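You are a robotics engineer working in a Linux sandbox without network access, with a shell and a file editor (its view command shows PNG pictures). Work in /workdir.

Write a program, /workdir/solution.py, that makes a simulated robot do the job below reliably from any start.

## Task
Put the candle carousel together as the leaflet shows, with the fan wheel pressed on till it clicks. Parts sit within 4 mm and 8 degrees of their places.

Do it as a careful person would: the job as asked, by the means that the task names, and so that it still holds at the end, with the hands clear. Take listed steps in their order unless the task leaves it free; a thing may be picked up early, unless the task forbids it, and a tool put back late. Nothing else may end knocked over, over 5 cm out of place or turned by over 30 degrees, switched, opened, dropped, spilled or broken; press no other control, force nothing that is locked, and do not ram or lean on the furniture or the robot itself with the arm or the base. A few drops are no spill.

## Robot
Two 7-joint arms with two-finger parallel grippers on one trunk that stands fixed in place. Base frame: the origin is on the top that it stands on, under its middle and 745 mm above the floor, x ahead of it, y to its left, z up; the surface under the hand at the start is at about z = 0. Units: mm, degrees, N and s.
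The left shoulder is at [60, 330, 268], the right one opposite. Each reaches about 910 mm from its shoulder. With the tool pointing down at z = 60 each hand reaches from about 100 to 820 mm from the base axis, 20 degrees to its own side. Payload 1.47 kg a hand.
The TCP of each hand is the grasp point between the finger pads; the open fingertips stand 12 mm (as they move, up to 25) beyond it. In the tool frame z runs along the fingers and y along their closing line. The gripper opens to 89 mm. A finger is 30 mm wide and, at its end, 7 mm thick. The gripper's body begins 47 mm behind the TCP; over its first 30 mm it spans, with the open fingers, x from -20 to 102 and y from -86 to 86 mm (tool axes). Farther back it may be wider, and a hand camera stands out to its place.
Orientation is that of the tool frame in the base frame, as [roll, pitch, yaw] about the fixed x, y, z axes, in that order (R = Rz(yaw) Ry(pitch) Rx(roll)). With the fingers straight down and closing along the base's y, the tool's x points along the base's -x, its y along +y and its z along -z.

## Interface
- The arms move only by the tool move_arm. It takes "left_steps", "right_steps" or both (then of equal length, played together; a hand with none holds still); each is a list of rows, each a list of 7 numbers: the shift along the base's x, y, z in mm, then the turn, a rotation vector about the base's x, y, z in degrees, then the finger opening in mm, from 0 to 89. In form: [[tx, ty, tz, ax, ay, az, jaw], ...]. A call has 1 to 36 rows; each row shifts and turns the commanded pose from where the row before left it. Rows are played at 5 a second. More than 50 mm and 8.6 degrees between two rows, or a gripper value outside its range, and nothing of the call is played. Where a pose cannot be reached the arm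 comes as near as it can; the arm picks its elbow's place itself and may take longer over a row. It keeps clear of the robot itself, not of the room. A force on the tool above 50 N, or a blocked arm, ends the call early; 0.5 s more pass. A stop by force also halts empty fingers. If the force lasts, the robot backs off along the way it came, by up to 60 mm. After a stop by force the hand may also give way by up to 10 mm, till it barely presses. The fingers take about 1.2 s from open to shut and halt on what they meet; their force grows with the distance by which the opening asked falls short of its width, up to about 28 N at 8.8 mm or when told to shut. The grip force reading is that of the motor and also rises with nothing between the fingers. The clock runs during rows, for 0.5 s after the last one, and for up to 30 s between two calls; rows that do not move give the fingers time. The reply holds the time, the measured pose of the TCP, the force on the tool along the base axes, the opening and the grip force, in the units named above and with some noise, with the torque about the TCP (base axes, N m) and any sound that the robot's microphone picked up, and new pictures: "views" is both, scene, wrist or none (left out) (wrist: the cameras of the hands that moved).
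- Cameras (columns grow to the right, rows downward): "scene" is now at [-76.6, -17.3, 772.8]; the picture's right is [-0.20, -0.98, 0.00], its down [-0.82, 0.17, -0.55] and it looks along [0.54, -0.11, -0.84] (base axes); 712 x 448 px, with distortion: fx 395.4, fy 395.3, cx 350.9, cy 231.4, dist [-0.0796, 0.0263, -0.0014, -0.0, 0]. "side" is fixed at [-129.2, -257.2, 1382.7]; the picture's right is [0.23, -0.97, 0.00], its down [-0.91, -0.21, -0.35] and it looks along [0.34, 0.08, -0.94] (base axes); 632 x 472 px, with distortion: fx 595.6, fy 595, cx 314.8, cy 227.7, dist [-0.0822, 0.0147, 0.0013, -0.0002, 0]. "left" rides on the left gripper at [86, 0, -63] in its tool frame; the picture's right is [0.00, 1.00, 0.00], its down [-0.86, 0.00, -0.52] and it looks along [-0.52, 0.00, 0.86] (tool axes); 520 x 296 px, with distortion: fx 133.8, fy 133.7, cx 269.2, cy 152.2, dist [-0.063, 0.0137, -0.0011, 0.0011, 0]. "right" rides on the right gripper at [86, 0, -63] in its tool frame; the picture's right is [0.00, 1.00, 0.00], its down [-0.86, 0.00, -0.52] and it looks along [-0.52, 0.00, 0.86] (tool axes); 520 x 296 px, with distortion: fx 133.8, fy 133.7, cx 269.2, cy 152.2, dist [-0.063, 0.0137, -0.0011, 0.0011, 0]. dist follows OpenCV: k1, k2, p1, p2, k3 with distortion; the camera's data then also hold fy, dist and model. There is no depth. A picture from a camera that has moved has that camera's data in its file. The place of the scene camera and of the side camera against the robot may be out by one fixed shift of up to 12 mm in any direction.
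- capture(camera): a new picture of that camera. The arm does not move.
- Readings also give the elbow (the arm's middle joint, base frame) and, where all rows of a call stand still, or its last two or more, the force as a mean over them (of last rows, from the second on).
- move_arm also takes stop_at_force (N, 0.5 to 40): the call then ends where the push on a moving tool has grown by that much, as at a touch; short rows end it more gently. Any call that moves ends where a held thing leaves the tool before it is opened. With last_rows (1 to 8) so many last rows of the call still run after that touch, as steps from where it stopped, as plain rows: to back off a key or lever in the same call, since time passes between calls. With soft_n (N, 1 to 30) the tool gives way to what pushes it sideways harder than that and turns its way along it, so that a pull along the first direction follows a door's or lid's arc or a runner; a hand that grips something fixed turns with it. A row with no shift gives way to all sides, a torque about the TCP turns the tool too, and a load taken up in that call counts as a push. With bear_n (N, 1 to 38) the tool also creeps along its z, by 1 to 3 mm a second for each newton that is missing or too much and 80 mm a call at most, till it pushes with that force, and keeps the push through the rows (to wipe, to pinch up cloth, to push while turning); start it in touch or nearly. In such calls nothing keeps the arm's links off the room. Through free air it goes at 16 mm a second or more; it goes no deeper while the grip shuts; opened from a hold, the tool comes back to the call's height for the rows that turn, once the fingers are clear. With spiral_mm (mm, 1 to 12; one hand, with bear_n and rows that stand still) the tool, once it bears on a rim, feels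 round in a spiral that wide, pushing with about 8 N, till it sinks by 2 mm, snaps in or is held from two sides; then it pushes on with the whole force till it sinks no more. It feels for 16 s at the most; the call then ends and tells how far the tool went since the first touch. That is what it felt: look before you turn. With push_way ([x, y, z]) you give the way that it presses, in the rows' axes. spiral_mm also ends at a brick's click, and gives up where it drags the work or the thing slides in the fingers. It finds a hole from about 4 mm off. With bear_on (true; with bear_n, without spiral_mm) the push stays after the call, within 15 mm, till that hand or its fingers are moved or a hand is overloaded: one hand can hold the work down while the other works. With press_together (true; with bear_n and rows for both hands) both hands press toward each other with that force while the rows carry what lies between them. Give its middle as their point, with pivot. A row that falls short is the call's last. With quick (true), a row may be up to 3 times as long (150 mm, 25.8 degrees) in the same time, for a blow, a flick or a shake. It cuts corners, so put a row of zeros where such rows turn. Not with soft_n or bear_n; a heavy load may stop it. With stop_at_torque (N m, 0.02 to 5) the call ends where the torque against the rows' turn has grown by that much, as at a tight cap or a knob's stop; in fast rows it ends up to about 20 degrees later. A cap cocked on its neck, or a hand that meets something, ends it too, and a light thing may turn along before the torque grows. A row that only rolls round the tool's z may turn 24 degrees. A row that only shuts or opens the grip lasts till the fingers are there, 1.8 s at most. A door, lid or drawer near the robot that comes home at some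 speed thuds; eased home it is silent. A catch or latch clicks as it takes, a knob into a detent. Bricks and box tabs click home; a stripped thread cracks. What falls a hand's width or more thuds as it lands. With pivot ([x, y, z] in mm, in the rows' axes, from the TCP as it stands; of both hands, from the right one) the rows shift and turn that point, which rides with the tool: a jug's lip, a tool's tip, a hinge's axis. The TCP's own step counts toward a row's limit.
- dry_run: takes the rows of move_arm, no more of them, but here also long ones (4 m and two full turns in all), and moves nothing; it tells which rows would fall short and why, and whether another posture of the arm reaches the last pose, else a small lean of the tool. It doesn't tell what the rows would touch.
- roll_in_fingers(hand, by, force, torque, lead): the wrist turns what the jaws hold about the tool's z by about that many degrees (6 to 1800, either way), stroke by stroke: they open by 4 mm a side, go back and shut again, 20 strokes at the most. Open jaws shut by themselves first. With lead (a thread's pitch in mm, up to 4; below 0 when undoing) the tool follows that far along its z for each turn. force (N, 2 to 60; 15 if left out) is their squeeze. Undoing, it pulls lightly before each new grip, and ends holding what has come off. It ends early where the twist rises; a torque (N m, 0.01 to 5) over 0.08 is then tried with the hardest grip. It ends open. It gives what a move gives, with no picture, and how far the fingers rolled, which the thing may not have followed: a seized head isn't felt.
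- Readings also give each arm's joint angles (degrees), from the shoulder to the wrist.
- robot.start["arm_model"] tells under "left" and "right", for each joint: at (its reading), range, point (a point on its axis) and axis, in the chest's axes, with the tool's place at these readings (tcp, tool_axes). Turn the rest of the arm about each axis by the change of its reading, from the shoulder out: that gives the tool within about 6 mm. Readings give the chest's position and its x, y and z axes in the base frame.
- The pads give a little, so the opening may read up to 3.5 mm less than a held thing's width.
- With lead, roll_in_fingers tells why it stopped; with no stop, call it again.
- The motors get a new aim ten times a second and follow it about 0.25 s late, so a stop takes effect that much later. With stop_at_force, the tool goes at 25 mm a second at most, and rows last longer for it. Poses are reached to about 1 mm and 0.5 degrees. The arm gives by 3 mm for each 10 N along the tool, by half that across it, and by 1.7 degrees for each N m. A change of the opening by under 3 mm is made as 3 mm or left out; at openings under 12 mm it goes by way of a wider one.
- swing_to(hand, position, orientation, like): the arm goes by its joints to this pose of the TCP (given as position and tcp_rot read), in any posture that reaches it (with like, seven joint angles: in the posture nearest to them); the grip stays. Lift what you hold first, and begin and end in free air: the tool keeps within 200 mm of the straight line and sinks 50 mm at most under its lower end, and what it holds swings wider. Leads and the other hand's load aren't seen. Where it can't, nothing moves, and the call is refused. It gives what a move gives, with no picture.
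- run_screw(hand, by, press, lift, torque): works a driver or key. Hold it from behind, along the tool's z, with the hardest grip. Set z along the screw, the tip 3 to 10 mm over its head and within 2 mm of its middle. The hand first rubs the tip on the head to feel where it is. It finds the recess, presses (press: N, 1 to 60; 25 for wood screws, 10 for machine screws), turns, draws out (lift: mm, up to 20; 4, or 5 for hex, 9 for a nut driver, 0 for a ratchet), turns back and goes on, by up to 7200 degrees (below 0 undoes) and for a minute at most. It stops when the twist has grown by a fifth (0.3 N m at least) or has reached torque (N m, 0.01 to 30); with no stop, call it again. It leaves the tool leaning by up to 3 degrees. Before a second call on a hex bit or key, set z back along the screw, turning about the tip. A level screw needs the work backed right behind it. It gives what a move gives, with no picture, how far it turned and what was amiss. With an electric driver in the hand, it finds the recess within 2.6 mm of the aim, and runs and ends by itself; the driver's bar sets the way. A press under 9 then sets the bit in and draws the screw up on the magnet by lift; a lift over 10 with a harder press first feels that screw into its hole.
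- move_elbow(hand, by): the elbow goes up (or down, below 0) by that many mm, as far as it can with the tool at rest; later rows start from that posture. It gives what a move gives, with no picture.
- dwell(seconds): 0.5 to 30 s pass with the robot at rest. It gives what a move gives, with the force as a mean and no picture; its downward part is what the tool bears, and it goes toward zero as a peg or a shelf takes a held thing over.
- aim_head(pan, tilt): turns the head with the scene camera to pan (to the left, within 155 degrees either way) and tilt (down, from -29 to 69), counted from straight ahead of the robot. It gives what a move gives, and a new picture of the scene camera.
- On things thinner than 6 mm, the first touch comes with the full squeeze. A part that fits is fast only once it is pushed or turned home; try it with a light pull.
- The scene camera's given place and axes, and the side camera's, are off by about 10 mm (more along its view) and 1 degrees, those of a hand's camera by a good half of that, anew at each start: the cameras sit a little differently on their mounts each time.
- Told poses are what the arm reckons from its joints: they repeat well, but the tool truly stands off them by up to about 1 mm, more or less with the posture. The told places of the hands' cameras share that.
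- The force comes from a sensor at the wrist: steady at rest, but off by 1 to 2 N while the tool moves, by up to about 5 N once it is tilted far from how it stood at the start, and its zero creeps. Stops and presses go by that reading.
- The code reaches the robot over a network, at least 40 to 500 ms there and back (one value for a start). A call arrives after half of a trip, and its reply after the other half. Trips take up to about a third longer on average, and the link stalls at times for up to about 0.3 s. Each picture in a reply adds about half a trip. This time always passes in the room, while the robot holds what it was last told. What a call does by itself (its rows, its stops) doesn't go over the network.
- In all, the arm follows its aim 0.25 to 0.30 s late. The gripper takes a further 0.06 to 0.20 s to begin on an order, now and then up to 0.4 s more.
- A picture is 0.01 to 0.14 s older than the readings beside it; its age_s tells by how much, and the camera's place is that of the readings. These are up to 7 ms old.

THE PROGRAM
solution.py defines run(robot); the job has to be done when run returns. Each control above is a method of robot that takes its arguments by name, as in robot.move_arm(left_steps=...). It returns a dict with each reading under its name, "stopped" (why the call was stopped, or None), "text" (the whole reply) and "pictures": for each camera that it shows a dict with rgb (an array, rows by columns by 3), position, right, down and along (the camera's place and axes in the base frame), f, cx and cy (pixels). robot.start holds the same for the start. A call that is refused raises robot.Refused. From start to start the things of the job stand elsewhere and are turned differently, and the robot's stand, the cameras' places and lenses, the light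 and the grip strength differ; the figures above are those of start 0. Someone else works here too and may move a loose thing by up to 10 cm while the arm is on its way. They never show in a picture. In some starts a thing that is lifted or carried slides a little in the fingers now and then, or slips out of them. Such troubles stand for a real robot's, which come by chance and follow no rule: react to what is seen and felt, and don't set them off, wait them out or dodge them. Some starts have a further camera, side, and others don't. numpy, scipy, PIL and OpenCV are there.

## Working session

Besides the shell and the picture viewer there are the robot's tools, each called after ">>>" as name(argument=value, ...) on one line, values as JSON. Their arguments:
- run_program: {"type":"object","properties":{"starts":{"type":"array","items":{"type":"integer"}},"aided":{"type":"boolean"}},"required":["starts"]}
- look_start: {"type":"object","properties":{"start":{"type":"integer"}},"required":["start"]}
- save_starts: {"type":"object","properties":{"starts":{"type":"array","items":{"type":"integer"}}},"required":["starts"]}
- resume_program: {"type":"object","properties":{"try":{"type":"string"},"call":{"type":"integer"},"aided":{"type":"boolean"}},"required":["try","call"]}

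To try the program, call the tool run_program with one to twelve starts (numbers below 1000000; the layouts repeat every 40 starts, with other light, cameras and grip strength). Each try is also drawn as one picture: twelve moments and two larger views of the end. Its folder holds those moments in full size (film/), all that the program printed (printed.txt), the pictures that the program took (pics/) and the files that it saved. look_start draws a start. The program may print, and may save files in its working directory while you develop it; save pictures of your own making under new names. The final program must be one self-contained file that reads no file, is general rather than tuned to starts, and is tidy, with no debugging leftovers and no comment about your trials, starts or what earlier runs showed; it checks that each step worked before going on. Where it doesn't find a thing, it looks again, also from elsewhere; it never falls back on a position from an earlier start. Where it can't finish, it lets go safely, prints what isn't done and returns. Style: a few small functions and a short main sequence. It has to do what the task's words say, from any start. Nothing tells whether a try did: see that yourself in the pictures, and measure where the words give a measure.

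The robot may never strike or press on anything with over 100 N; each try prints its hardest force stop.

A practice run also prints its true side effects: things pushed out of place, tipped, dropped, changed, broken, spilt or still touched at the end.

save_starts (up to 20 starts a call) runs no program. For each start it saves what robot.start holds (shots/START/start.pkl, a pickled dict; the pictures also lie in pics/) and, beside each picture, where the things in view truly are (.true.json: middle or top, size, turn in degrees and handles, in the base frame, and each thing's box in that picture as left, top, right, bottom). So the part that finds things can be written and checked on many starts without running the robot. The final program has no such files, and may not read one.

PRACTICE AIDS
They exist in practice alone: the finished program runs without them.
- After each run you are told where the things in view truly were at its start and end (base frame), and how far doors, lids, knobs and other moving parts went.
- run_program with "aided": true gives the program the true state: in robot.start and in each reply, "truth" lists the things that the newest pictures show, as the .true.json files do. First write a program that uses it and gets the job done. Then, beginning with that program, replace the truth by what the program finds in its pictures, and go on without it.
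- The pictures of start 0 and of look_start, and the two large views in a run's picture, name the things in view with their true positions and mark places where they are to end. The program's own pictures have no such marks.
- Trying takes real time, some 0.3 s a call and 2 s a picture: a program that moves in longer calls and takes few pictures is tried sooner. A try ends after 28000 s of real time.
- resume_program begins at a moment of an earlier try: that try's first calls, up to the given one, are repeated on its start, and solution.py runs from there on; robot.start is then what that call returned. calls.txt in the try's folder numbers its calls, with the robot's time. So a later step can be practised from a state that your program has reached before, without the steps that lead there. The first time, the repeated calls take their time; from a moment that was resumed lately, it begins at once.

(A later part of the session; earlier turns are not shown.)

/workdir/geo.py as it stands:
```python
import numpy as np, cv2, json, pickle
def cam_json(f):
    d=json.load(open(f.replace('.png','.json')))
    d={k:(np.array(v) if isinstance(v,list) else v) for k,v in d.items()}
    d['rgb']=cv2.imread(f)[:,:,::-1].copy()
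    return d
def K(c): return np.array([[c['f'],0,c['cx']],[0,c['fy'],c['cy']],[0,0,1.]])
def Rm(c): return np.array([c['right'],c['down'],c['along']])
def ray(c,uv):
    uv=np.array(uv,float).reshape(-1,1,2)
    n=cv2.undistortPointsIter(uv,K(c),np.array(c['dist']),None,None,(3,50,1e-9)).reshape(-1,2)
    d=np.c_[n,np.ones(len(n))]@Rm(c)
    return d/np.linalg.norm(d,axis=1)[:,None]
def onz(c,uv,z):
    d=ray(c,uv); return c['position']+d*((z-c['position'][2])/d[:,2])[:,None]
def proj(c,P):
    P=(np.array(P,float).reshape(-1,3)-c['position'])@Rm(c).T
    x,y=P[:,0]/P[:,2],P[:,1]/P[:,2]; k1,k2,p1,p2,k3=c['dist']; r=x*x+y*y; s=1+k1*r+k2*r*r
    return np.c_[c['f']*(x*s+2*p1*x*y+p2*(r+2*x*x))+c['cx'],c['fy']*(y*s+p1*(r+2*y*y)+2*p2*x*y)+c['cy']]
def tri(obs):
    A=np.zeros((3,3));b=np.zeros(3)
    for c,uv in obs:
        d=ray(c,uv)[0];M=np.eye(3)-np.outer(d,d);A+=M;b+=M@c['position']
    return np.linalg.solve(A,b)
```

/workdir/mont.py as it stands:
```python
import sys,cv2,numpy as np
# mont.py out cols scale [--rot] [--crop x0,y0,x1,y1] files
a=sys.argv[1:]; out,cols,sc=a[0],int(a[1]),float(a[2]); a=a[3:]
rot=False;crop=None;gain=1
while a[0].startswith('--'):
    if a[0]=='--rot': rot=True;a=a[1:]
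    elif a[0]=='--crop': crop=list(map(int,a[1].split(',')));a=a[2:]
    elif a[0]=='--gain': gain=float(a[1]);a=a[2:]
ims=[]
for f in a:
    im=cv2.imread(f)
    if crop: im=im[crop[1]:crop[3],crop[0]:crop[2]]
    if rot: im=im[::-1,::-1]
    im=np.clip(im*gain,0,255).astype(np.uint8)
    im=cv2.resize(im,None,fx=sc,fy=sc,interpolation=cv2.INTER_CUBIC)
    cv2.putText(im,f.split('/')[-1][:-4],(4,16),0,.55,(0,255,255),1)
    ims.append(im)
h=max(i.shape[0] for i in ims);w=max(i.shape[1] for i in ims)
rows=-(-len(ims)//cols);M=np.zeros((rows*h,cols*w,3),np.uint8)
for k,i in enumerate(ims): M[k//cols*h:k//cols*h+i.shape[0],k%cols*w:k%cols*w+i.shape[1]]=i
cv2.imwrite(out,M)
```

View /workdir/v/m.png

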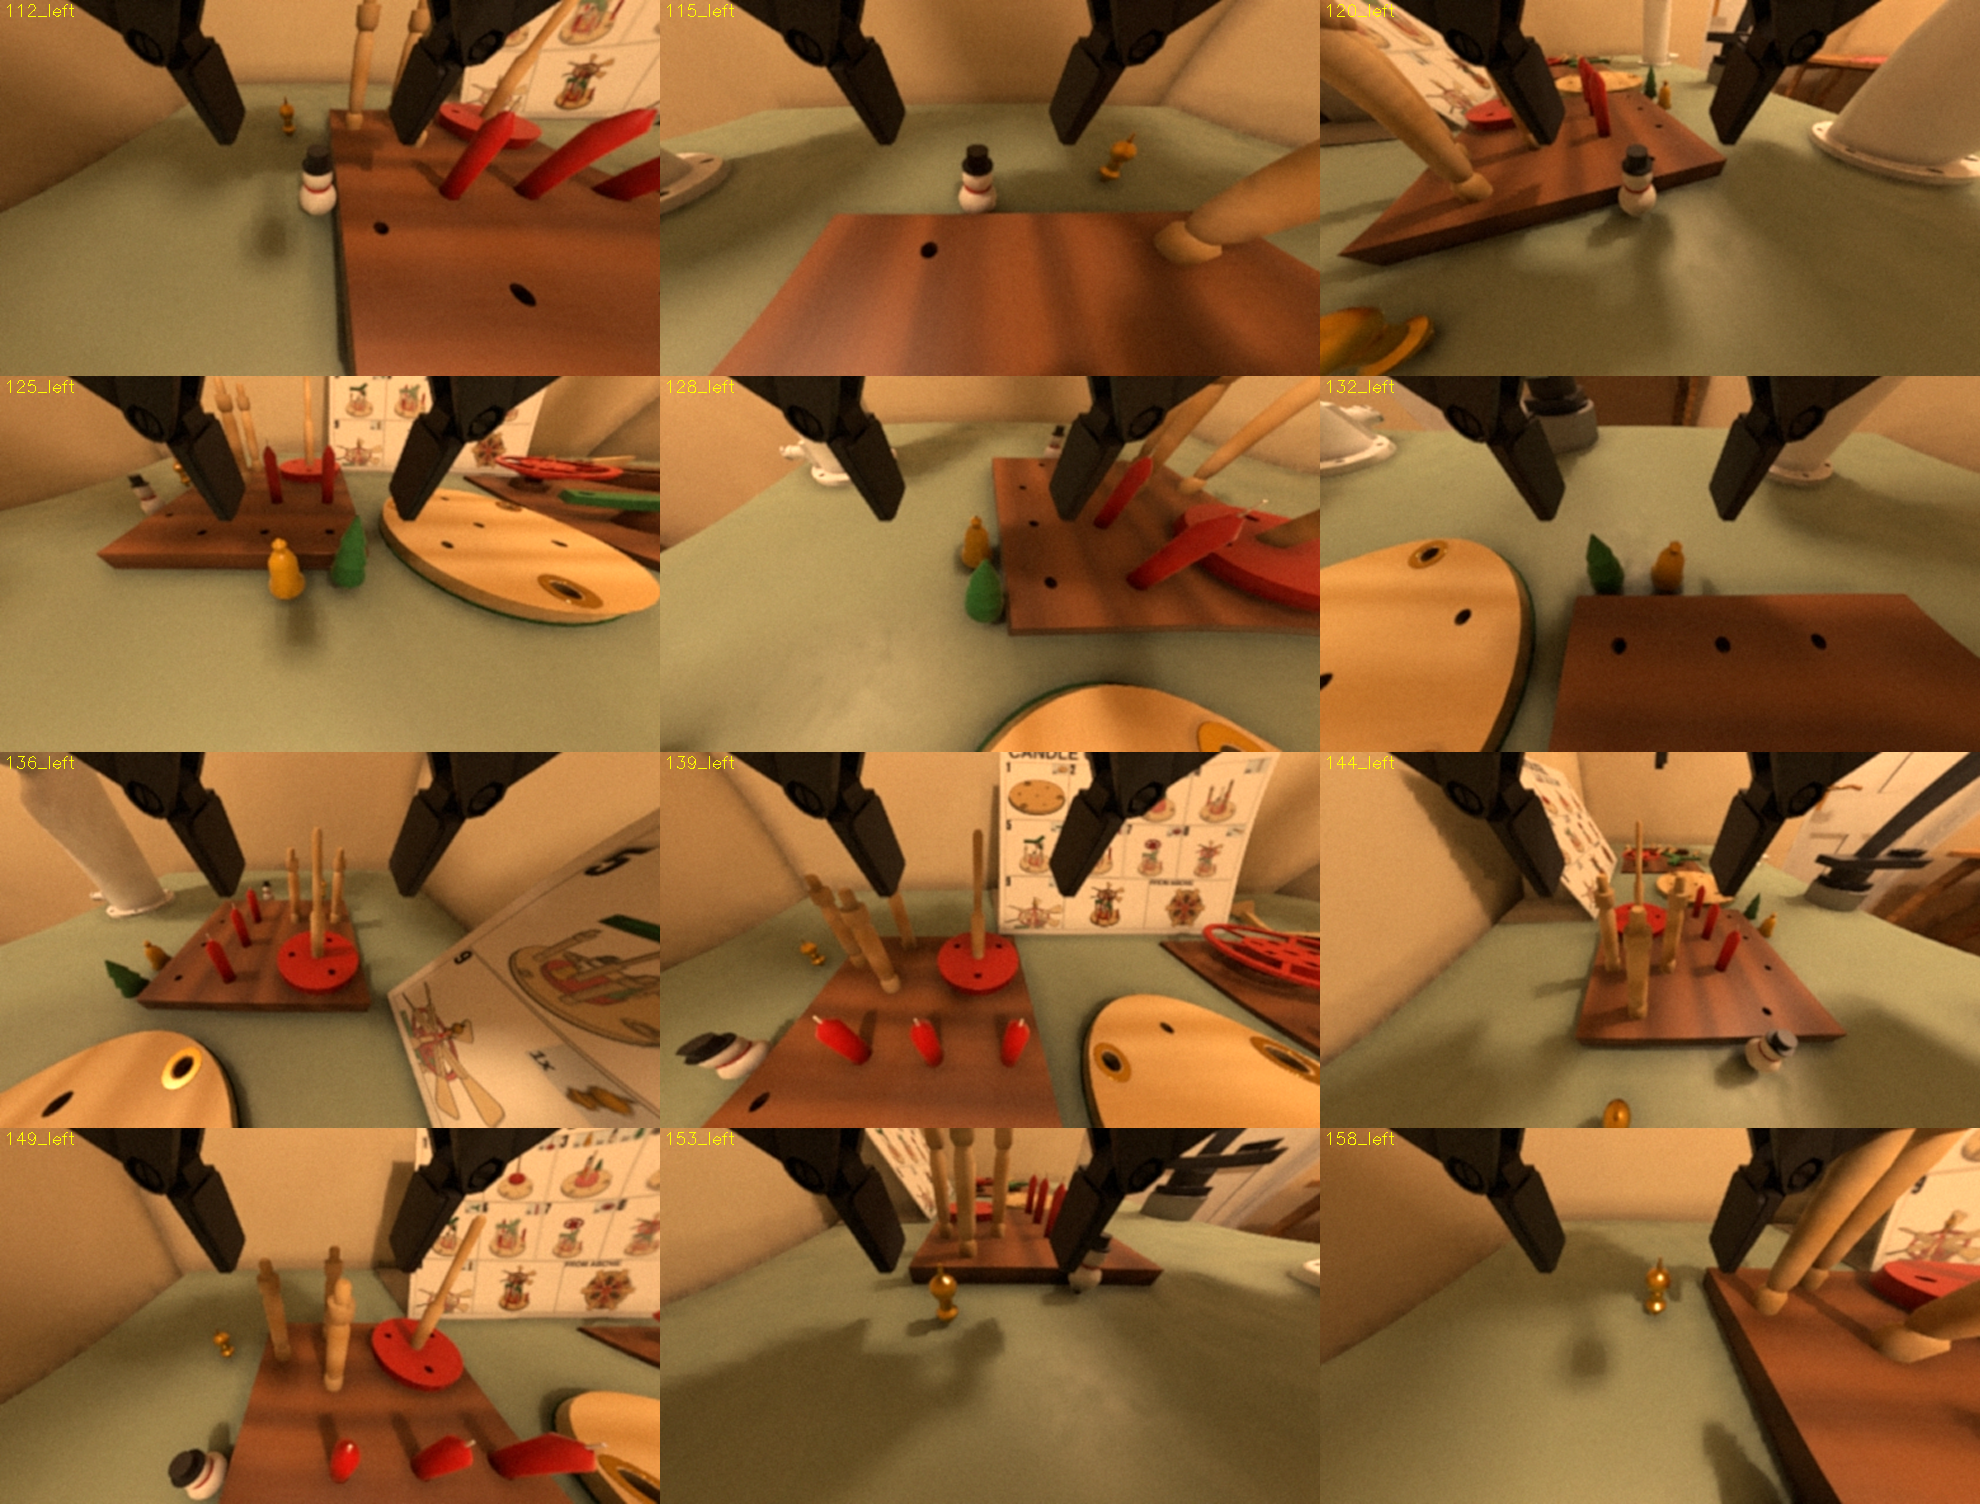

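```bash
cd /workdir; P=runs/005_start0/pics; python3 mont.py v/m.png 3 3.2 --crop 170,40,370,220 $P/005_right.png $P/013_right.png $P/025_right.png $P/089_left.png $P/097_left.png $P/108_left.png; cat > cal0.py <<'E'
from geo import *
from scipy.optimize import least_squares
from scipy.spatial.transform import Rotation as Rot
import glob
P='runs/005_start0/pics/'
def holes(c):
    im=c['rgb'].astype(np.float32); g=im[:,:,0]
    bg=cv2.morphologyEx(g,cv2.MORPH_CLOSE,cv2.getStructuringElement(cv2.MORPH_ELLIPSE,(31,31)))
    d=1-g/bg; n,lab,st,ce=cv2.connectedComponentsWithStats(((d>.5)&(bg>90)).astype(np.uint8))
    out=[]
    for i in range(1,n):
        if 4<st[i,4]<500:
            m=cv2.dilate((lab==i).astype(np.uint8),np.ones((3,3)))>0
            w=np.clip((d[m]-.25)/.4,0,1); y,x=np.nonzero(m); out.append([x@w/w.sum(),y@w/w.sum(),w.sum()])
    return np.array(out)
def corr(c,x):
    R=Rm(c); R2=Rot.from_rotvec(x[3:6]).as_matrix().T@R
    return dict(c,position=c['position']+x[:3]@R,right=R2[0],down=R2[1],along=R2[2])
if __name__=='__main__':
  for side,ids in (('right',[5,9,13,17,21,25]),('left',[89,93,97,101,104,108])):
    C=[cam_json(P+'%03d_%s.png'%(i,side)) for i in ids]; H=[holes(c) for c in C]
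    a=np.radians(2+np.array([0,120,240]))
    X=np.r_[[[0,0]],60*np.c_[np.cos(a),np.sin(a)],-84*np.c_[np.cos(a),np.sin(a)]]+[324,-53]; X=np.c_[X,np.full(7,18)]
    x=np.r_[np.zeros(6),X.ravel()]
    for it,tol in enumerate([22,10,4,3]):
        obs=[]
        for k,c in enumerate(C):
            uv=proj(corr(c,x),x[6:].reshape(-1,3))
            for j in range(7):
                dd=np.linalg.norm(H[k][:,:2]-uv[j],axis=1)
                if dd.min()<tol: obs.append((k,j,H[k][dd.argmin()]))
        f=lambda x:np.concatenate([proj(corr(C[k],x),x[6:].reshape(-1,3)[j])[0]-h[:2] for k,j,h in obs])
        r=least_squares(f,x,loss='soft_l1',f_scale=.5); x=r.x
    print(side,len(obs),np.sqrt(np.mean(r.fun**2)),x[:3].round(2),np.degrees(x[3:6]).round(2))
    X=x[6:].reshape(-1,3); print(X.round(2)); print(np.linalg.norm((X-X[0])[:,:2],axis=1).round(2),np.degrees(np.arctan2((X-X[0])[:,1],(X-X[0])[:,0])).round(1))
    for j in range(7):
        print(j,[round(2*np.sqrt(h[2]/np.pi/abs(np.linalg.det(np.array([proj(corr(C[k],x),X[j]+e)[0]-proj(corr(C[k],x),X[j])[0] for e in np.eye(3)[:2]])))),1) for k,jj,h in obs if jj==j])
    for k in range(6): print(k,np.round([r.fun.reshape(-1,2)[i] for i,o in enumerate(obs) if o[0]==k],1).tolist())
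    np.save('cal0_'+side,x[:6])
E
python3 cal0.py
```

```text
right 40 0.20308031527933004 [-2.87  0.47 -7.23] [-0.57  0.32 -1.41]
[[ 324.25  -53.83   16.93]
 [ 387.19  -51.28   17.44]
 [ 290.15   -0.39   16.77]
 [ 294.94 -109.72   16.95]
 [ 242.23  -57.18   17.13]
 [ 368.03 -122.77   17.24]
 [ 362.15   18.89   17.35]]
[ 0.   62.99 63.4  63.11 82.09 81.66 82.01] [   0.     2.3  122.5 -117.7 -177.7  -57.6   62.5]
0 [np.float64(10.1), np.float64(8.8), np.float64(9.7), np.float64(9.5), np.float64(9.8), np.float64(9.6)]
1 [np.float64(9.6), np.float64(10.2), np.float64(10.2), np.float64(9.9), np.float64(9.9)]
2 [np.float64(9.5), np.float64(8.8), np.float64(9.4), np.float64(9.4), np.float64(9.8), np.float64(9.2)]
3 [np.float64(9.4), np.float64(9.3), np.float64(9.8), np.float64(9.3), np.float64(9.6), np.float64(10.1)]
4 [np.float64(14.3), np.float64(13.1), np.float64(14.5), np.float64(13.4), np.float64(13.3), np.float64(14.8)]
5 [np.float64(12.1), np.float64(13.9), np.float64(14.1), np.float64(13.6), np.float64(14.2)]
6 [np.float64(15.1), np.float64(12.4), np.float64(13.5), np.float64(13.9), np.float64(13.9), np.float64(12.1)]
0 [[0.3, 0.2], [0.1, 0.2], [0.2, 0.2], [0.1, 0.4], [0.3, 0.1], [-0.8, -0.2]]
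1 [[0.1, 0.0], [0.0, -0.0], [0.2, -0.0], [0.1, -0.1], [0.0, 0.2], [-0.0, 0.1]]
2 [[0.2, -0.2], [0.2, -0.1], [0.2, -0.3], [0.1, -0.0], [-0.1, -0.2], [0.1, 0.1], [0.1, -0.2]]
3 [[-0.0, 0.2], [-0.1, 0.1], [-0.2, 0.2], [0.1, 0.2], [-0.1, 0.2], [-0.0, 0.2], [-0.6, 0.1]]
4 [[0.0, -0.1], [-0.1, -0.2], [0.0, -0.1], [-0.1, -0.1], [0.3, -0.2], [-0.2, -0.6], [-0.2, 0.2]]
5 [[-0.1, -0.0], [-0.0, -0.0], [-0.1, 0.0], [0.0, -0.1], [0.1, 0.1], [0.1, -0.2], [-0.4, 0.0]]
left 42 0.29596081478060804 [-0.96  3.07 16.7 ] [-0.37  0.35 -0.41]
[[ 323.93  -55.13   19.09]
 [ 384.91  -52.91   19.1 ]
 [ 291.23   -3.14   18.54]
 [ 295.09 -109.17   19.1 ]
 [ 244.34  -58.17   19.29]
 [ 365.52 -122.29   19.1 ]
 [ 360.94   15.22   18.72]]
[ 0.   61.02 61.42 61.26 79.64 79.   79.49] [   0.     2.1  122.2 -118.1 -177.8  -58.2   62.3]
0 [np.float64(9.0), np.float64(9.5), np.float64(9.6), np.float64(9.0), np.float64(9.2), np.float64(8.8)]
1 [np.float64(8.6), np.float64(8.4), np.float64(9.3), np.float64(9.5), np.float64(9.0), np.float64(9.2)]
2 [np.float64(9.2), np.float64(9.1), np.float64(8.4), np.float64(8.7), np.float64(9.0), np.float64(8.9)]
3 [np.float64(8.6), np.float64(8.7), np.float64(9.3), np.float64(8.6), np.float64(9.1), np.float64(9.4)]
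4 [np.float64(13.4), np.float64(13.5), np.float64(13.2), np.float64(12.0), np.float64(13.5), np.float64(13.6)]
5 [np.float64(12.9), np.float64(9.2), np.float64(12.4), np.float64(12.7), np.float64(13.4), np.float64(11.2)]
6 [np.float64(13.3), np.float64(12.3), np.float64(12.3), np.float64(12.9), np.float64(13.2), np.float64(11.4)]
0 [[0.2, 0.0], [0.1, -0.2], [-0.2, 0.2], [0.3, -0.0], [0.1, 0.2], [0.1, 0.2], [-0.3, -0.1]]
1 [[0.2, -0.3], [0.2, -0.1], [0.1, -0.2], [0.4, -0.1], [0.2, -0.2], [1.2, 0.1], [0.0, -0.1]]
2 [[-0.2, -0.3], [-0.4, -0.1], [-0.0, 0.1], [0.3, -0.4], [0.2, -0.1], [-0.8, -1.0], [-0.4, 0.1]]
3 [[0.1, 0.4], [0.1, 0.2], [-0.2, 0.3], [0.1, 0.5], [0.2, 0.7], [-0.1, 0.8], [-0.4, 0.1]]
4 [[-0.1, 0.0], [-0.1, -0.2], [-0.0, -0.2], [-0.3, -0.0], [-0.1, -0.4], [0.1, 0.2], [0.2, -0.0]]
5 [[-0.3, 0.1], [0.1, 0.1], [-0.0, -0.0], [-0.3, 0.1], [-0.1, 0.0], [0.2, -0.1], [-0.1, -0.1]]
```

View /workdir/v/m.png

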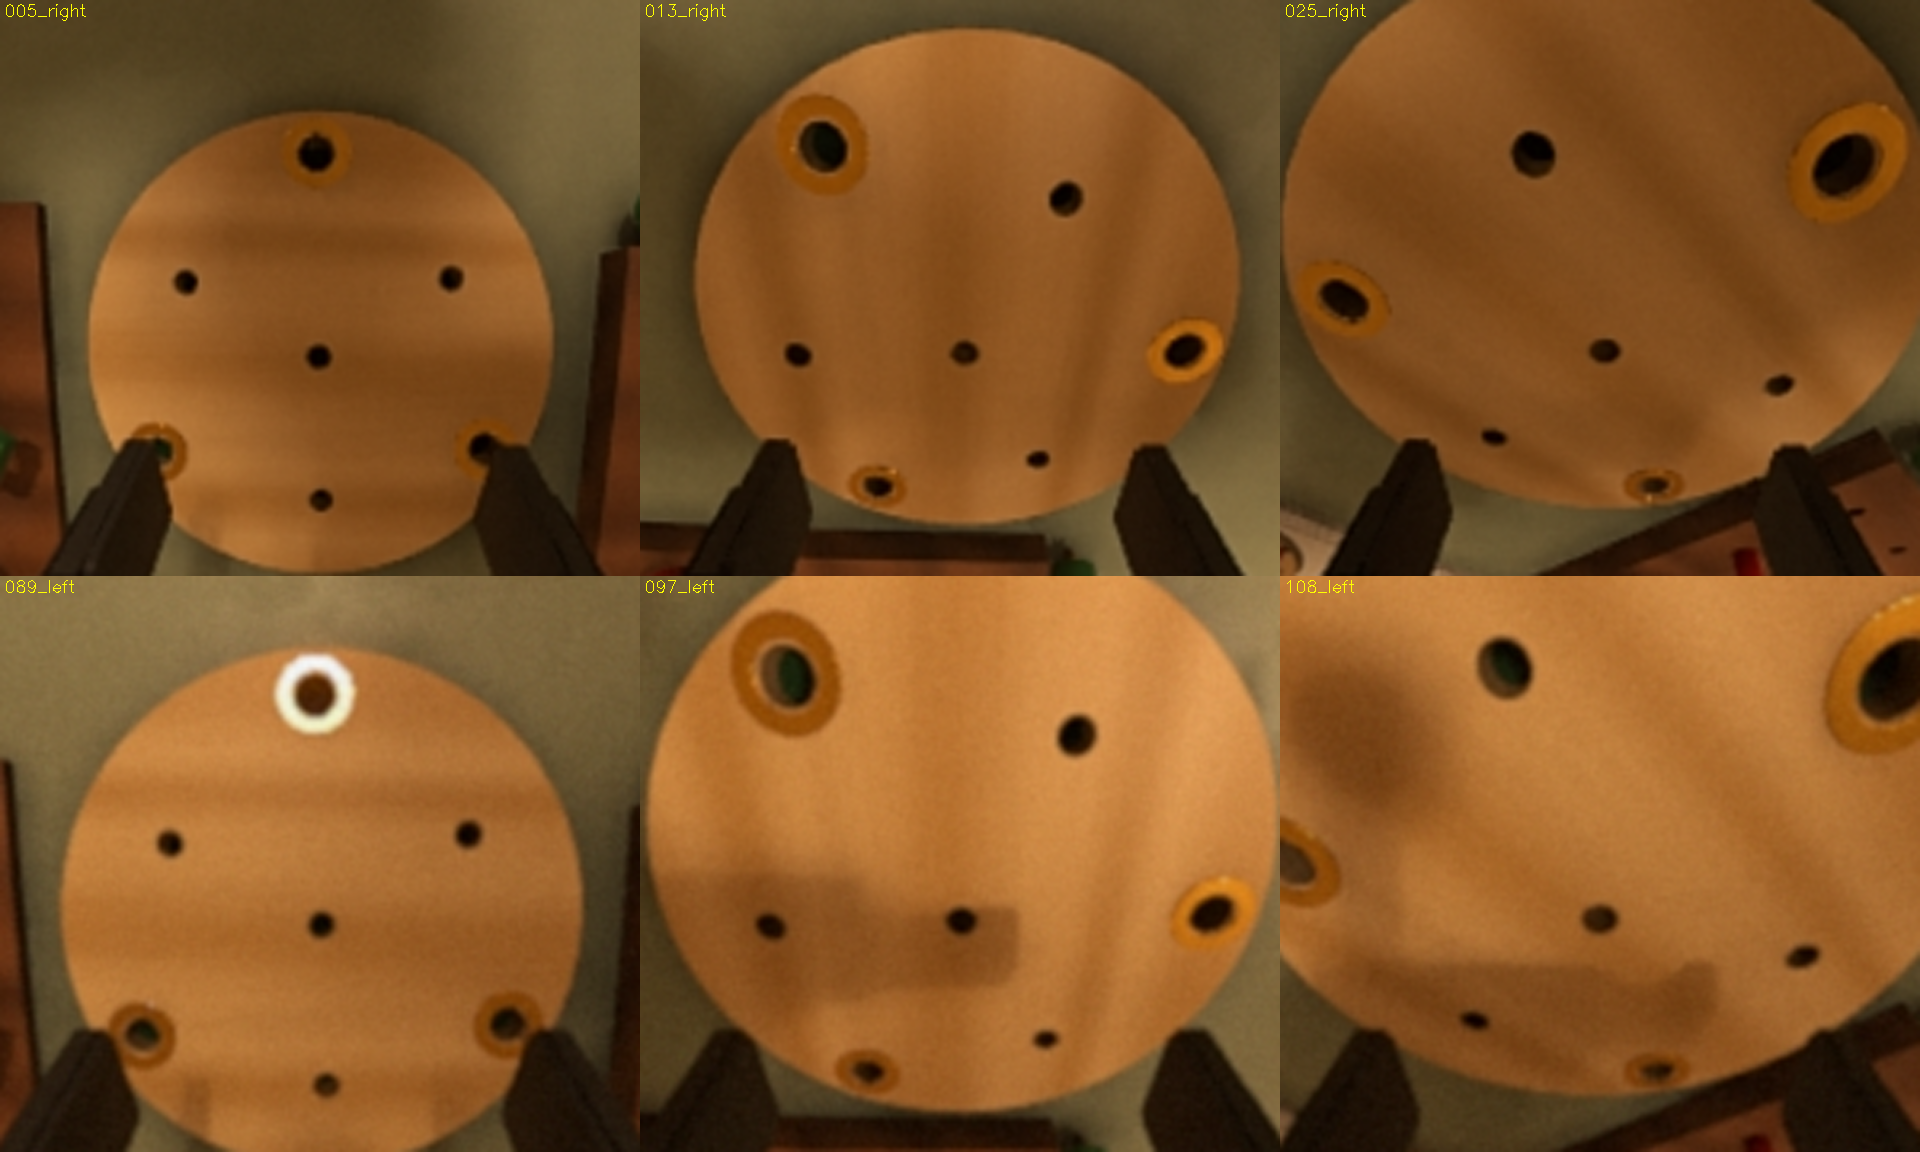

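```bash
cd /workdir; cat > base0.py <<'E'
import numpy as np, cv2, pickle
from scipy.spatial.transform import Rotation as Rot
DOWN=np.diag([-1.,1,-1])
def rz(a): return Rot.from_euler('z',a,degrees=True).as_matrix()
def ry(a): return Rot.from_euler('y',a,degrees=True).as_matrix()
def rx(a): return Rot.from_euler('x',a,degrees=True).as_matrix()
CAM=np.array([86.,0,-63]); ALONG=np.array([-.518,0,.855])
LOG=[]
def ori(yaw,pitch=0,roll=0): return rz(yaw)@ry(-pitch)@rx(roll)@DOWN
class Arm:
    def __init__(s,robot,side):
        s.r,s.side=robot,side; s.read(robot.start); s.jaw=min(89,round(s.width)); s.cp,s.cR=s.p,s.R
    def read(s,rep):
        s.rep=rep; s.p=np.array(rep[s.side+'_position'],float)
        s.R=Rot.from_euler('xyz',rep[s.side+'_tcp_rot'],degrees=True).as_matrix()
        s.width=rep[s.side+'_gripper_width']; s.F=np.array(rep[s.side+'_wrist_force']); s.q=rep[s.side+'_joint angles']
    def rows(s,rows,**kw):
        rep=s.r.move_arm(**{s.side+'_steps':rows},**kw); s.read(rep)
        for r in rows: s.cp=s.cp+r[:3]; s.cR=Rot.from_rotvec(r[3:6],degrees=True).as_matrix()@s.cR
        extra=[l for l in rep['text'].split('\n') if not l.startswith(('left_','right_','chest','head pan','clock','left joints','right joints','truth'))]
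        if extra: print('  TEXT',extra)
        if rep['stopped'] or np.linalg.norm(s.p-s.cp)>6:
            print('  SYNC',s.side,np.round(s.cp,1),s.p,rep['stopped']); s.cp,s.cR=s.p,s.R
        return rep
    def go(s,p,R=None,jaw=None,step=45,still=0,**kw):
        R=s.cR if R is None else R
        if jaw is not None: s.jaw=jaw
        d=np.array(p,float)-s.cp; a=Rot.from_matrix(R@s.cR.T).as_rotvec(degrees=True)
        n=int(max(1,np.ceil(np.linalg.norm(d)/step),np.ceil(np.linalg.norm(a)/8)))
        return s.rows([[*map(float,d/n),*map(float,a/n),float(s.jaw)]]*n+[[0.]*6+[float(s.jaw)]]*still,**kw)
    def grip(s,jaw):
        s.jaw=jaw; s.rows([[0.]*6+[float(jaw)]]*3); print('grip',s.side,jaw,s.width,s.rep[s.side+'_gripper_force'],s.F)
    def psi(s,p,R):
        az=np.degrees(np.arctan2(p[1]-(330 if s.side=='left' else -330),p[0]-60))
        return (np.degrees(np.arctan2(-R[0,1],R[1,1]))-az)%360,az
    def hop(s,p,R,safe=260):
        p=np.array(p,float); s.go([*s.cp[:2],max(s.cp[2],safe)])
        a,az=s.psi(s.cp,s.cR); b,bz=s.psi(p,R); top=np.array([*p[:2],max(p[2],safe)])
        if abs(a+az-b-bz)>120: s.go((s.cp+top)/2,ori((a+b+az+bz)/2))
        s.go(top,R)
    def snap(s,tag,cam=None):
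        rep=s.r.capture(camera=cam or s.side); pic=rep['pictures'][cam or s.side]
        LOG.append(dict(tag=tag,cam=cam or s.side,pic=pic,state={k:v for k,v in s.r.dwell(seconds=.5).items() if k not in('pictures','text')}))
    def shot(s,tag,p,R,**kw):
        rep=s.go(p,R,still=2,views='wrist',**kw)
        LOG.append(dict(tag=tag,cam=s.side,pic=rep['pictures'][s.side],state={k:v for k,v in rep.items() if k not in('pictures','text')}))
    def view(s,tag,t,dist,R,safe=None):
        p=np.array(t,float)-dist*R@ALONG-R@CAM
        if safe: s.hop(p,R,safe)
        s.shot(tag,p,R); print(tag,s.p,(s.p-s.cp).round(1),Rot.from_matrix(s.R@s.cR.T).as_rotvec(degrees=True).round(2),s.q)
def run(robot):
    try: main(robot)
    finally: pickle.dump(LOG,open('log.pkl','wb'))
E
cat > e3.py <<'E'
def calib(A,yaws):
    B=np.array([324,-53,18.])
    for off,dist,yaw,pitch in [((0,0),260,yaws[0],-10),((0,0),150,yaws[0],-20),((0,60),160,yaws[1],-15),((0,-60),160,yaws[1],-15),((0,0),140,yaws[1],10),((30,0),160,yaws[2],-20),((0,0),230,yaws[2],0)]:
        A.view('cal',B+[*off,0],dist,ori(yaw,pitch),safe=200)
def main(robot):
    L,R=Arm(robot,'left'),Arm(robot,'right')
    L.hop([330,330,300],ori(90))
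    calib(R,[100,180,260])
    R.hop([330,-400,300],ori(180))
    calib(L,[30,110,190])
    # gripper pictures
    G=np.array([330,60,300.])
    L.hop(G,ori(180))
    for k in range(4):
        e=G-L.p; L.go(L.cp+e,Rot.from_matrix(ori(180)@L.R.T).as_matrix()@L.cR); print('servo',L.p,L.rep['left_tcp_rot'])
    Rv=rz(90)@ry(-59)@DOWN
    R.hop([330,-200,300],ori(90)); 
    R.view('gs',G+[0,0,20],230,Rv)
    L.grip(20); R.snap('gs20')
    R.view('gs',G+[0,0,0],180,Rv)
    R.view('gs',G+[0,0,120],260,Rv)
    R.view('gs',G+[0,0,20],260,Rv)
    L.go(G,ori(90)); 
    R.view('gf',G+[0,0,100],260,Rv)
    R.view('gf',G+[0,0,0],180,Rv)
    for j in (89,60,40,20,8,0):
        L.grip(j); R.snap('gf%d'%j); L.snap('own%d'%j)
    print(robot.dry_run(left_steps=[[300,300,0,0,0,0,89],[0,0,0,0,0,-170,89]]))
E
cat base0.py e3.py > solution.py
```

```text
(no output)
```

>>> run_program(starts=[0], aided=true)

```text
start 0: the program ran to its end; ended at 158 s after 95 calls; force stops 0; side effects: none; picture: runs/006_start0/film.png
truly, at the start (base frame, mm): carousel base middle [324.0, -53.0, 9.0], turned -88.0 degrees; red turntable middle [470.0, 130.0, 87.0], turned -90.0 degrees; wooden fir middle [259.0, 93.0, 31.0], turned -85.0 degrees; wooden snowman middle [365.0, 319.0, 28.0], turned -110.0 degrees; wooden bell middle [254.0, 138.0, 25.0], turned -90.0 degrees; turned post middle [500.0, 225.0, 71.0], turned -90.0 degrees; red candle middle [368.0, 105.0, 41.0], turned -90.0 degrees; turned post middle [470.0, 280.0, 71.0], turned -90.0 degrees; red candle middle [368.0, 165.0, 41.0], turned -90.0 degrees; turned post middle [435.0, 225.0, 71.0], turned -90.0 degrees; red candle middle [368.0, 225.0, 41.0], turned -90.0 degrees; green crown piece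 middle [340.0, -242.0, 31.0], turned -29.0 degrees; fan vane middle [397.0, -528.0, 9.0], turned -81.0 degrees; fan vane middle [340.0, -391.0, 29.0], turned 91.0 degrees; fan vane middle [384.0, -390.0, 29.0], turned 91.0 degrees; fan vane middle [608.0, -436.0, 9.0], turned -36.0 degrees
truly, at the end (base frame, mm): carousel base middle [324.0, -53.0, 9.0], turned -88.0 degrees; red turntable middle [470.0, 130.0, 87.0], turned -90.0 degrees; wooden fir middle [259.0, 93.0, 31.0], turned -85.0 degrees; wooden snowman middle [365.0, 319.0, 28.0], turned -110.0 degrees; wooden bell middle [254.0, 138.0, 25.0], turned -90.0 degrees; turned post middle [500.0, 225.0, 71.0], turned -90.0 degrees; red candle middle [368.0, 105.0, 41.0], turned -90.0 degrees; turned post middle [470.0, 280.0, 71.0], turned -90.0 degrees; red candle middle [368.0, 165.0, 41.0], turned -90.0 degrees; turned post middle [435.0, 225.0, 71.0], turned -90.0 degrees; red candle middle [368.0, 225.0, 41.0], turned -90.0 degrees; green crown piece middle [340.0, -242.0, 31.0], turned -29.0 degrees; fan vane middle [397.0, -528.0, 9.0], turned -81.0 degrees; fan vane middle [340.0, -391.0, 29.0], turned 91.0 degrees; fan vane middle [384.0, -390.0, 29.0], turned 91.0 degrees; fan vane middle [608.0, -436.0, 9.0], turned -36.0 degrees
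hort by 0.0 mm and 50.0 degrees; another posture of the arm reaches the last pose)', 'left hand would fall short': 'row 2 (row 2: joint 7 at its end (1 is at the shoulder); short by 0.0 mm and 50.0 degrees; another posture of the arm reaches the last pose)', 'truth': [{'name': 'carousel base', 'centre': [324.0, -53.0, 9.0], 'size': [204.0, 204.0, 19.0], 'yaw': -88.0, 'tilt': 0, 'foot_top_z': [0.0, 19.0]}, {'name': 'red turntable', 'centre': [470.0, 130.0, 87.0], 'size': [96.0, 96.0, 159.0], 'yaw': -90.0, 'tilt': 0, 'foot_top_z': [7.0, 166.0]}, {'name': 'wooden fir', 'centre': [259.0, 93.0, 31.0], 'size': [26.0, 26.0, 62.0], 'yaw': -85.0, 'tilt': 0, 'foot_top_z': [0.0, 62.0]}, {'name': 'wooden snowman', 'centre': [365.0, 319.0, 28.0], 'size': [25.0, 25.0, 56.0], 'yaw': -110.0, 'tilt': 0, 'foot_top_z': [0.0, 56.0]}, {'name': 'wooden bell', 'centre': [254.0, 138.0, 25.0], 'size': [26.0, 26.0, 49.0], 'yaw': -90.0, 'tilt': 0, 'foot_top_z': [0.0, 49.0]}, {'name': 'turned post', 'centre': [500.0, 225.0, 71.0], 'size': [18.0, 18.0, 127.0], 'yaw': -90.0, 'tilt': 0, 'foot_top_z': [7.0, 134.0]}, {'name': 'red candle', 'centre': [368.0, 105.0, 41.0], 'size': [14.0, 14.0, 74.0], 'yaw': -90.0, 'tilt': 0, 'foot_top_z': [4.0, 78.0]}, {'name': 'turned post', 'centre': [470.0, 280.0, 71.0], 'size': [18.0, 18.0, 127.0], 'yaw': -90.0, 'tilt': 0, 'foot_top_z': [7.0, 134.0]}, {'name': 'red candle', 'centre': [368.0, 165.0, 41.0], 'size': [14.0, 14.0, 74.0], 'yaw': -90.0, 'tilt': 0, 'foot_top_z': [4.0, 78.0]}, {'name': 'turned post', 'centre': [435.0, 225.0, 71.0], 'size': [18.0, 18.0, 127.0], 'yaw': -90.0, 'tilt': 0, 'foot_top_z': [7.0, 134.0]}, {'name': 'red candle', 'centre': [368.0, 225.0, 41.0], 'size': [14.0, 14.0, 74.0], 'yaw': -90.0, 'tilt': 0, 'foot_top_z': [4.0, 78.0]}, {'name': 'green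 crown piece', 'centre': [340.0, -242.0, 31.0], 'size': [145.0, 126.0, 10.0], 'yaw': -29.0, 'tilt': 0, 'foot_top_z': [26.0, 36.0]}, {'name': 'fan vane', 'centre': [397.0, -528.0, 9.0], 'size': [108.0, 33.0, 26.0], 'yaw': -81.0, 'tilt': 75, 'foot_top_z': [-13.0, 32.0]}, {'name': 'fan vane', 'centre': [340.0, -391.0, 29.0], 'size': [108.0, 33.0, 26.0], 'yaw': 91.0, 'tilt': 0, 'foot_top_z': [16.0, 42.0]}, {'name': 'fan vane', 'centre': [384.0, -390.0, 29.0], 'size': [108.0, 33.0, 26.0], 'yaw': 91.0, 'tilt': 0, 'foot_top_z': [16.0, 42.0]}, {'name': 'fan vane', 'centre': [608.0, -436.0, 9.0], 'size': [108.0, 33.0, 26.0], 'yaw': -36.0, 'tilt': 75, 'foot_top_z': [-13.0, 32.0]}], 'pictures': {}}
```

```bash
cd /workdir; cut -c1-220 runs/006_start0/printed.txt; ls runs/006_start0 . ; cat > dump.py <<'E'
import pickle,sys,cv2,os,glob
for f in glob.glob('v/l*.png'): os.remove(f)
for i,e in enumerate(pickle.load(open(sys.argv[1],'rb'))):
    cv2.imwrite('v/l%03d_%s_%s.png'%(i,e['tag'],e['cam'][0]),e['pic']['rgb'][:,:,::-1])
E
python3 dump.py runs/006_start0/log.pkl; python3 mont.py v/m.png 3 1.27 --rot --gain 1.4 v/l*gs* v/l*gf*
```

```text
cal [327.5 -73.  182.6] [-0.  -0.  -0.7] [-0.1  -0.02  0.1 ] [-23.1, -29.1, 65.6, 135.1, 19.4, 64.4, 108.8]
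cal [319.1 -24.2  76. ] [ 0.3 -0.9 -0.5] [-0.02  0.09  0.07] [-53.9, -34.7, 107.4, 128.7, 22.1, 56.9, 117.6]
cal [303.    6.6  88.3] [ 1.1 -0.4 -0.2] [ 0.1   0.2  -0.17] [-24.0, -0.9, 81.5, 145.6, -24.6, 28.7, 78.9]
cal [ 302.7 -113.1   87.8] [ 0.8 -0.1 -0.7] [ 0.1   0.1  -0.07] [8.2, -24.2, 44.6, 165.8, 13.4, 22.9, 39.8]
cal [321.3 -53.1  75.8] [ 0.7 -0.1 -0.4] [ 0.1   0.1  -0.02] [9.5, 4.1, 34.0, 139.9, 6.8, 44.2, 38.4]
cal [349.8 -81.5  85.7] [ 0.7 -0.8 -0.6] [ 0.08 -0.11 -0.13] [30.9, -7.4, 8.7, 156.1, 42.7, 20.7, -79.0]
cal [330.5 -20.2 151. ] [ 0.7  0.2 -0.6] [ 0.2  -0.03 -0.1 ] [22.2, -5.9, 26.4, 136.4, 3.6, 48.7, -33.8]
cal [306.9 -63.8 183.6] [ 0.5 -0.7  0.3] [ 0.15 -0.26  0.1 ] [31.2, 2.9, 22.9, 121.7, 10.2, 57.1, -101.5]
cal [350.4 -38.5  77.1] [ 0.3 -0.6  0.6] [-0.16 -0.09  0.07] [26.2, 17.5, 19.0, 123.4, 18.9, 46.9, -119.2]
cal [315.6  28.   88.3] [-0.8  0.2 -0.2] [-0.03  0.09  0.17] [19.6, -6.6, 31.4, 154.4, 26.4, 18.9, -42.7]
cal [316.3 -92.8  88.4] [-0.1 -0.6 -0.1] [-0.03  0.09  0.17] [20.9, 12.3, 36.1, 135.9, -10.2, 19.8, -5.2]
cal [322.7 -50.2  76.1] [-0.1 -0.4 -0.1] [0.09 0.03 0.2 ] [19.1, 22.8, 39.4, 118.7, -20.1, 55.2, 1.0]
cal [326.3 -57.6  86.2] [ 0.   0.3 -0.1] [-0.03  0.2  -0.1 ] [20.4, 13.8, 41.6, 131.2, -45.4, 40.8, 106.2]
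cal [356.1 -47.5 151.7] [-0.5 -0.3  0.1] [-0.12  0.08  0.  ] [13.9, 9.0, 39.1, 121.6, -7.1, 51.5, 67.0]
servo [329.4  59.7 300.1] [-179.9, 0.0, -0.1]
servo [330.5  60.7 300.3] [180.0, 0.0, 0.0]
servo [330.1  59.5 300.1] [-179.9, 0.0, 0.0]
servo [329.9  60.1 299.9] [180.0, 0.0, 0.0]
gs [330.2 -70.9 359.6] [ 0.2  0.7 -0.8] [ 0.    0.21 -0.26] [-13.6, -42.9, 19.3, 146.3, 72.8, 84.7, 76.3]
grip left 20 19.9 0.1 [-0.4  0.2 -0.6]
gs [330.4 -21.2 339.8] [ 0.4  0.4 -0.8] [-0.1   0.21 -0.16] [-10.9, -40.7, 27.6, 146.6, 79.9, 76.7, 76.7]
gs [ 330.5 -101.4  459.1] [ 0.5  0.2 -1.2] [0.   0.1  0.07] [-14.4, -41.4, 10.9, 132.2, 65.9, 94.9, 85.7]
gs [ 330.5 -101.3  359.4] [ 0.5  0.3 -0.9] [0.   0.15 0.06] [-14.5, -42.5, 14.5, 146.6, 68.5, 87.8, 74.2]
gf [ 330.1 -101.6  439.7] [ 0.1  0.  -0.6] [0.   0.1  0.07] [-15.4, -42.2, 12.0, 135.3, 66.6, 94.2, 83.3]
gf [330.1 -21.5 340.2] [ 0.1  0.1 -0.4] [0.   0.1  0.07] [-10.7, -40.6, 27.4, 146.6, 79.7, 76.8, 76.4]
grip left 89 88.9 0.1 [-0.5  0.4 -0.3]
grip left 60 59.8 0.0 [-0.6  0.2  0. ]
grip left 40 39.9 0.0 [-0.5  0.2 -0.2]
grip left 20 19.9 0.1 [-0.6  0.2 -0.1]
grip left 8 8.0 0.0 [-0.3  0.2 -0.1]
grip left 0 0.0 23.0 [-0.6  0.3 -0.2]
{'stopped': None, 'text': 'left hand would fall short: row 2 (row 2: joint 7 at its end (1 is at the shoulder); short by 0.0 mm and 50.0 degrees; another posture of the arm reaches the last pose)', 'left hand would fall 
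.:
base0.py
cal0.py
cal0_left.npy
cal0_right.npy
e1.py
e2.py
e3.py
geo.py
mont.py
pics
runs
shots
solution.py
start0
survey.py
v

runs/006_start0:
calls.txt
film
film.png
log.pkl
pics
printed.txt
solution.py
```

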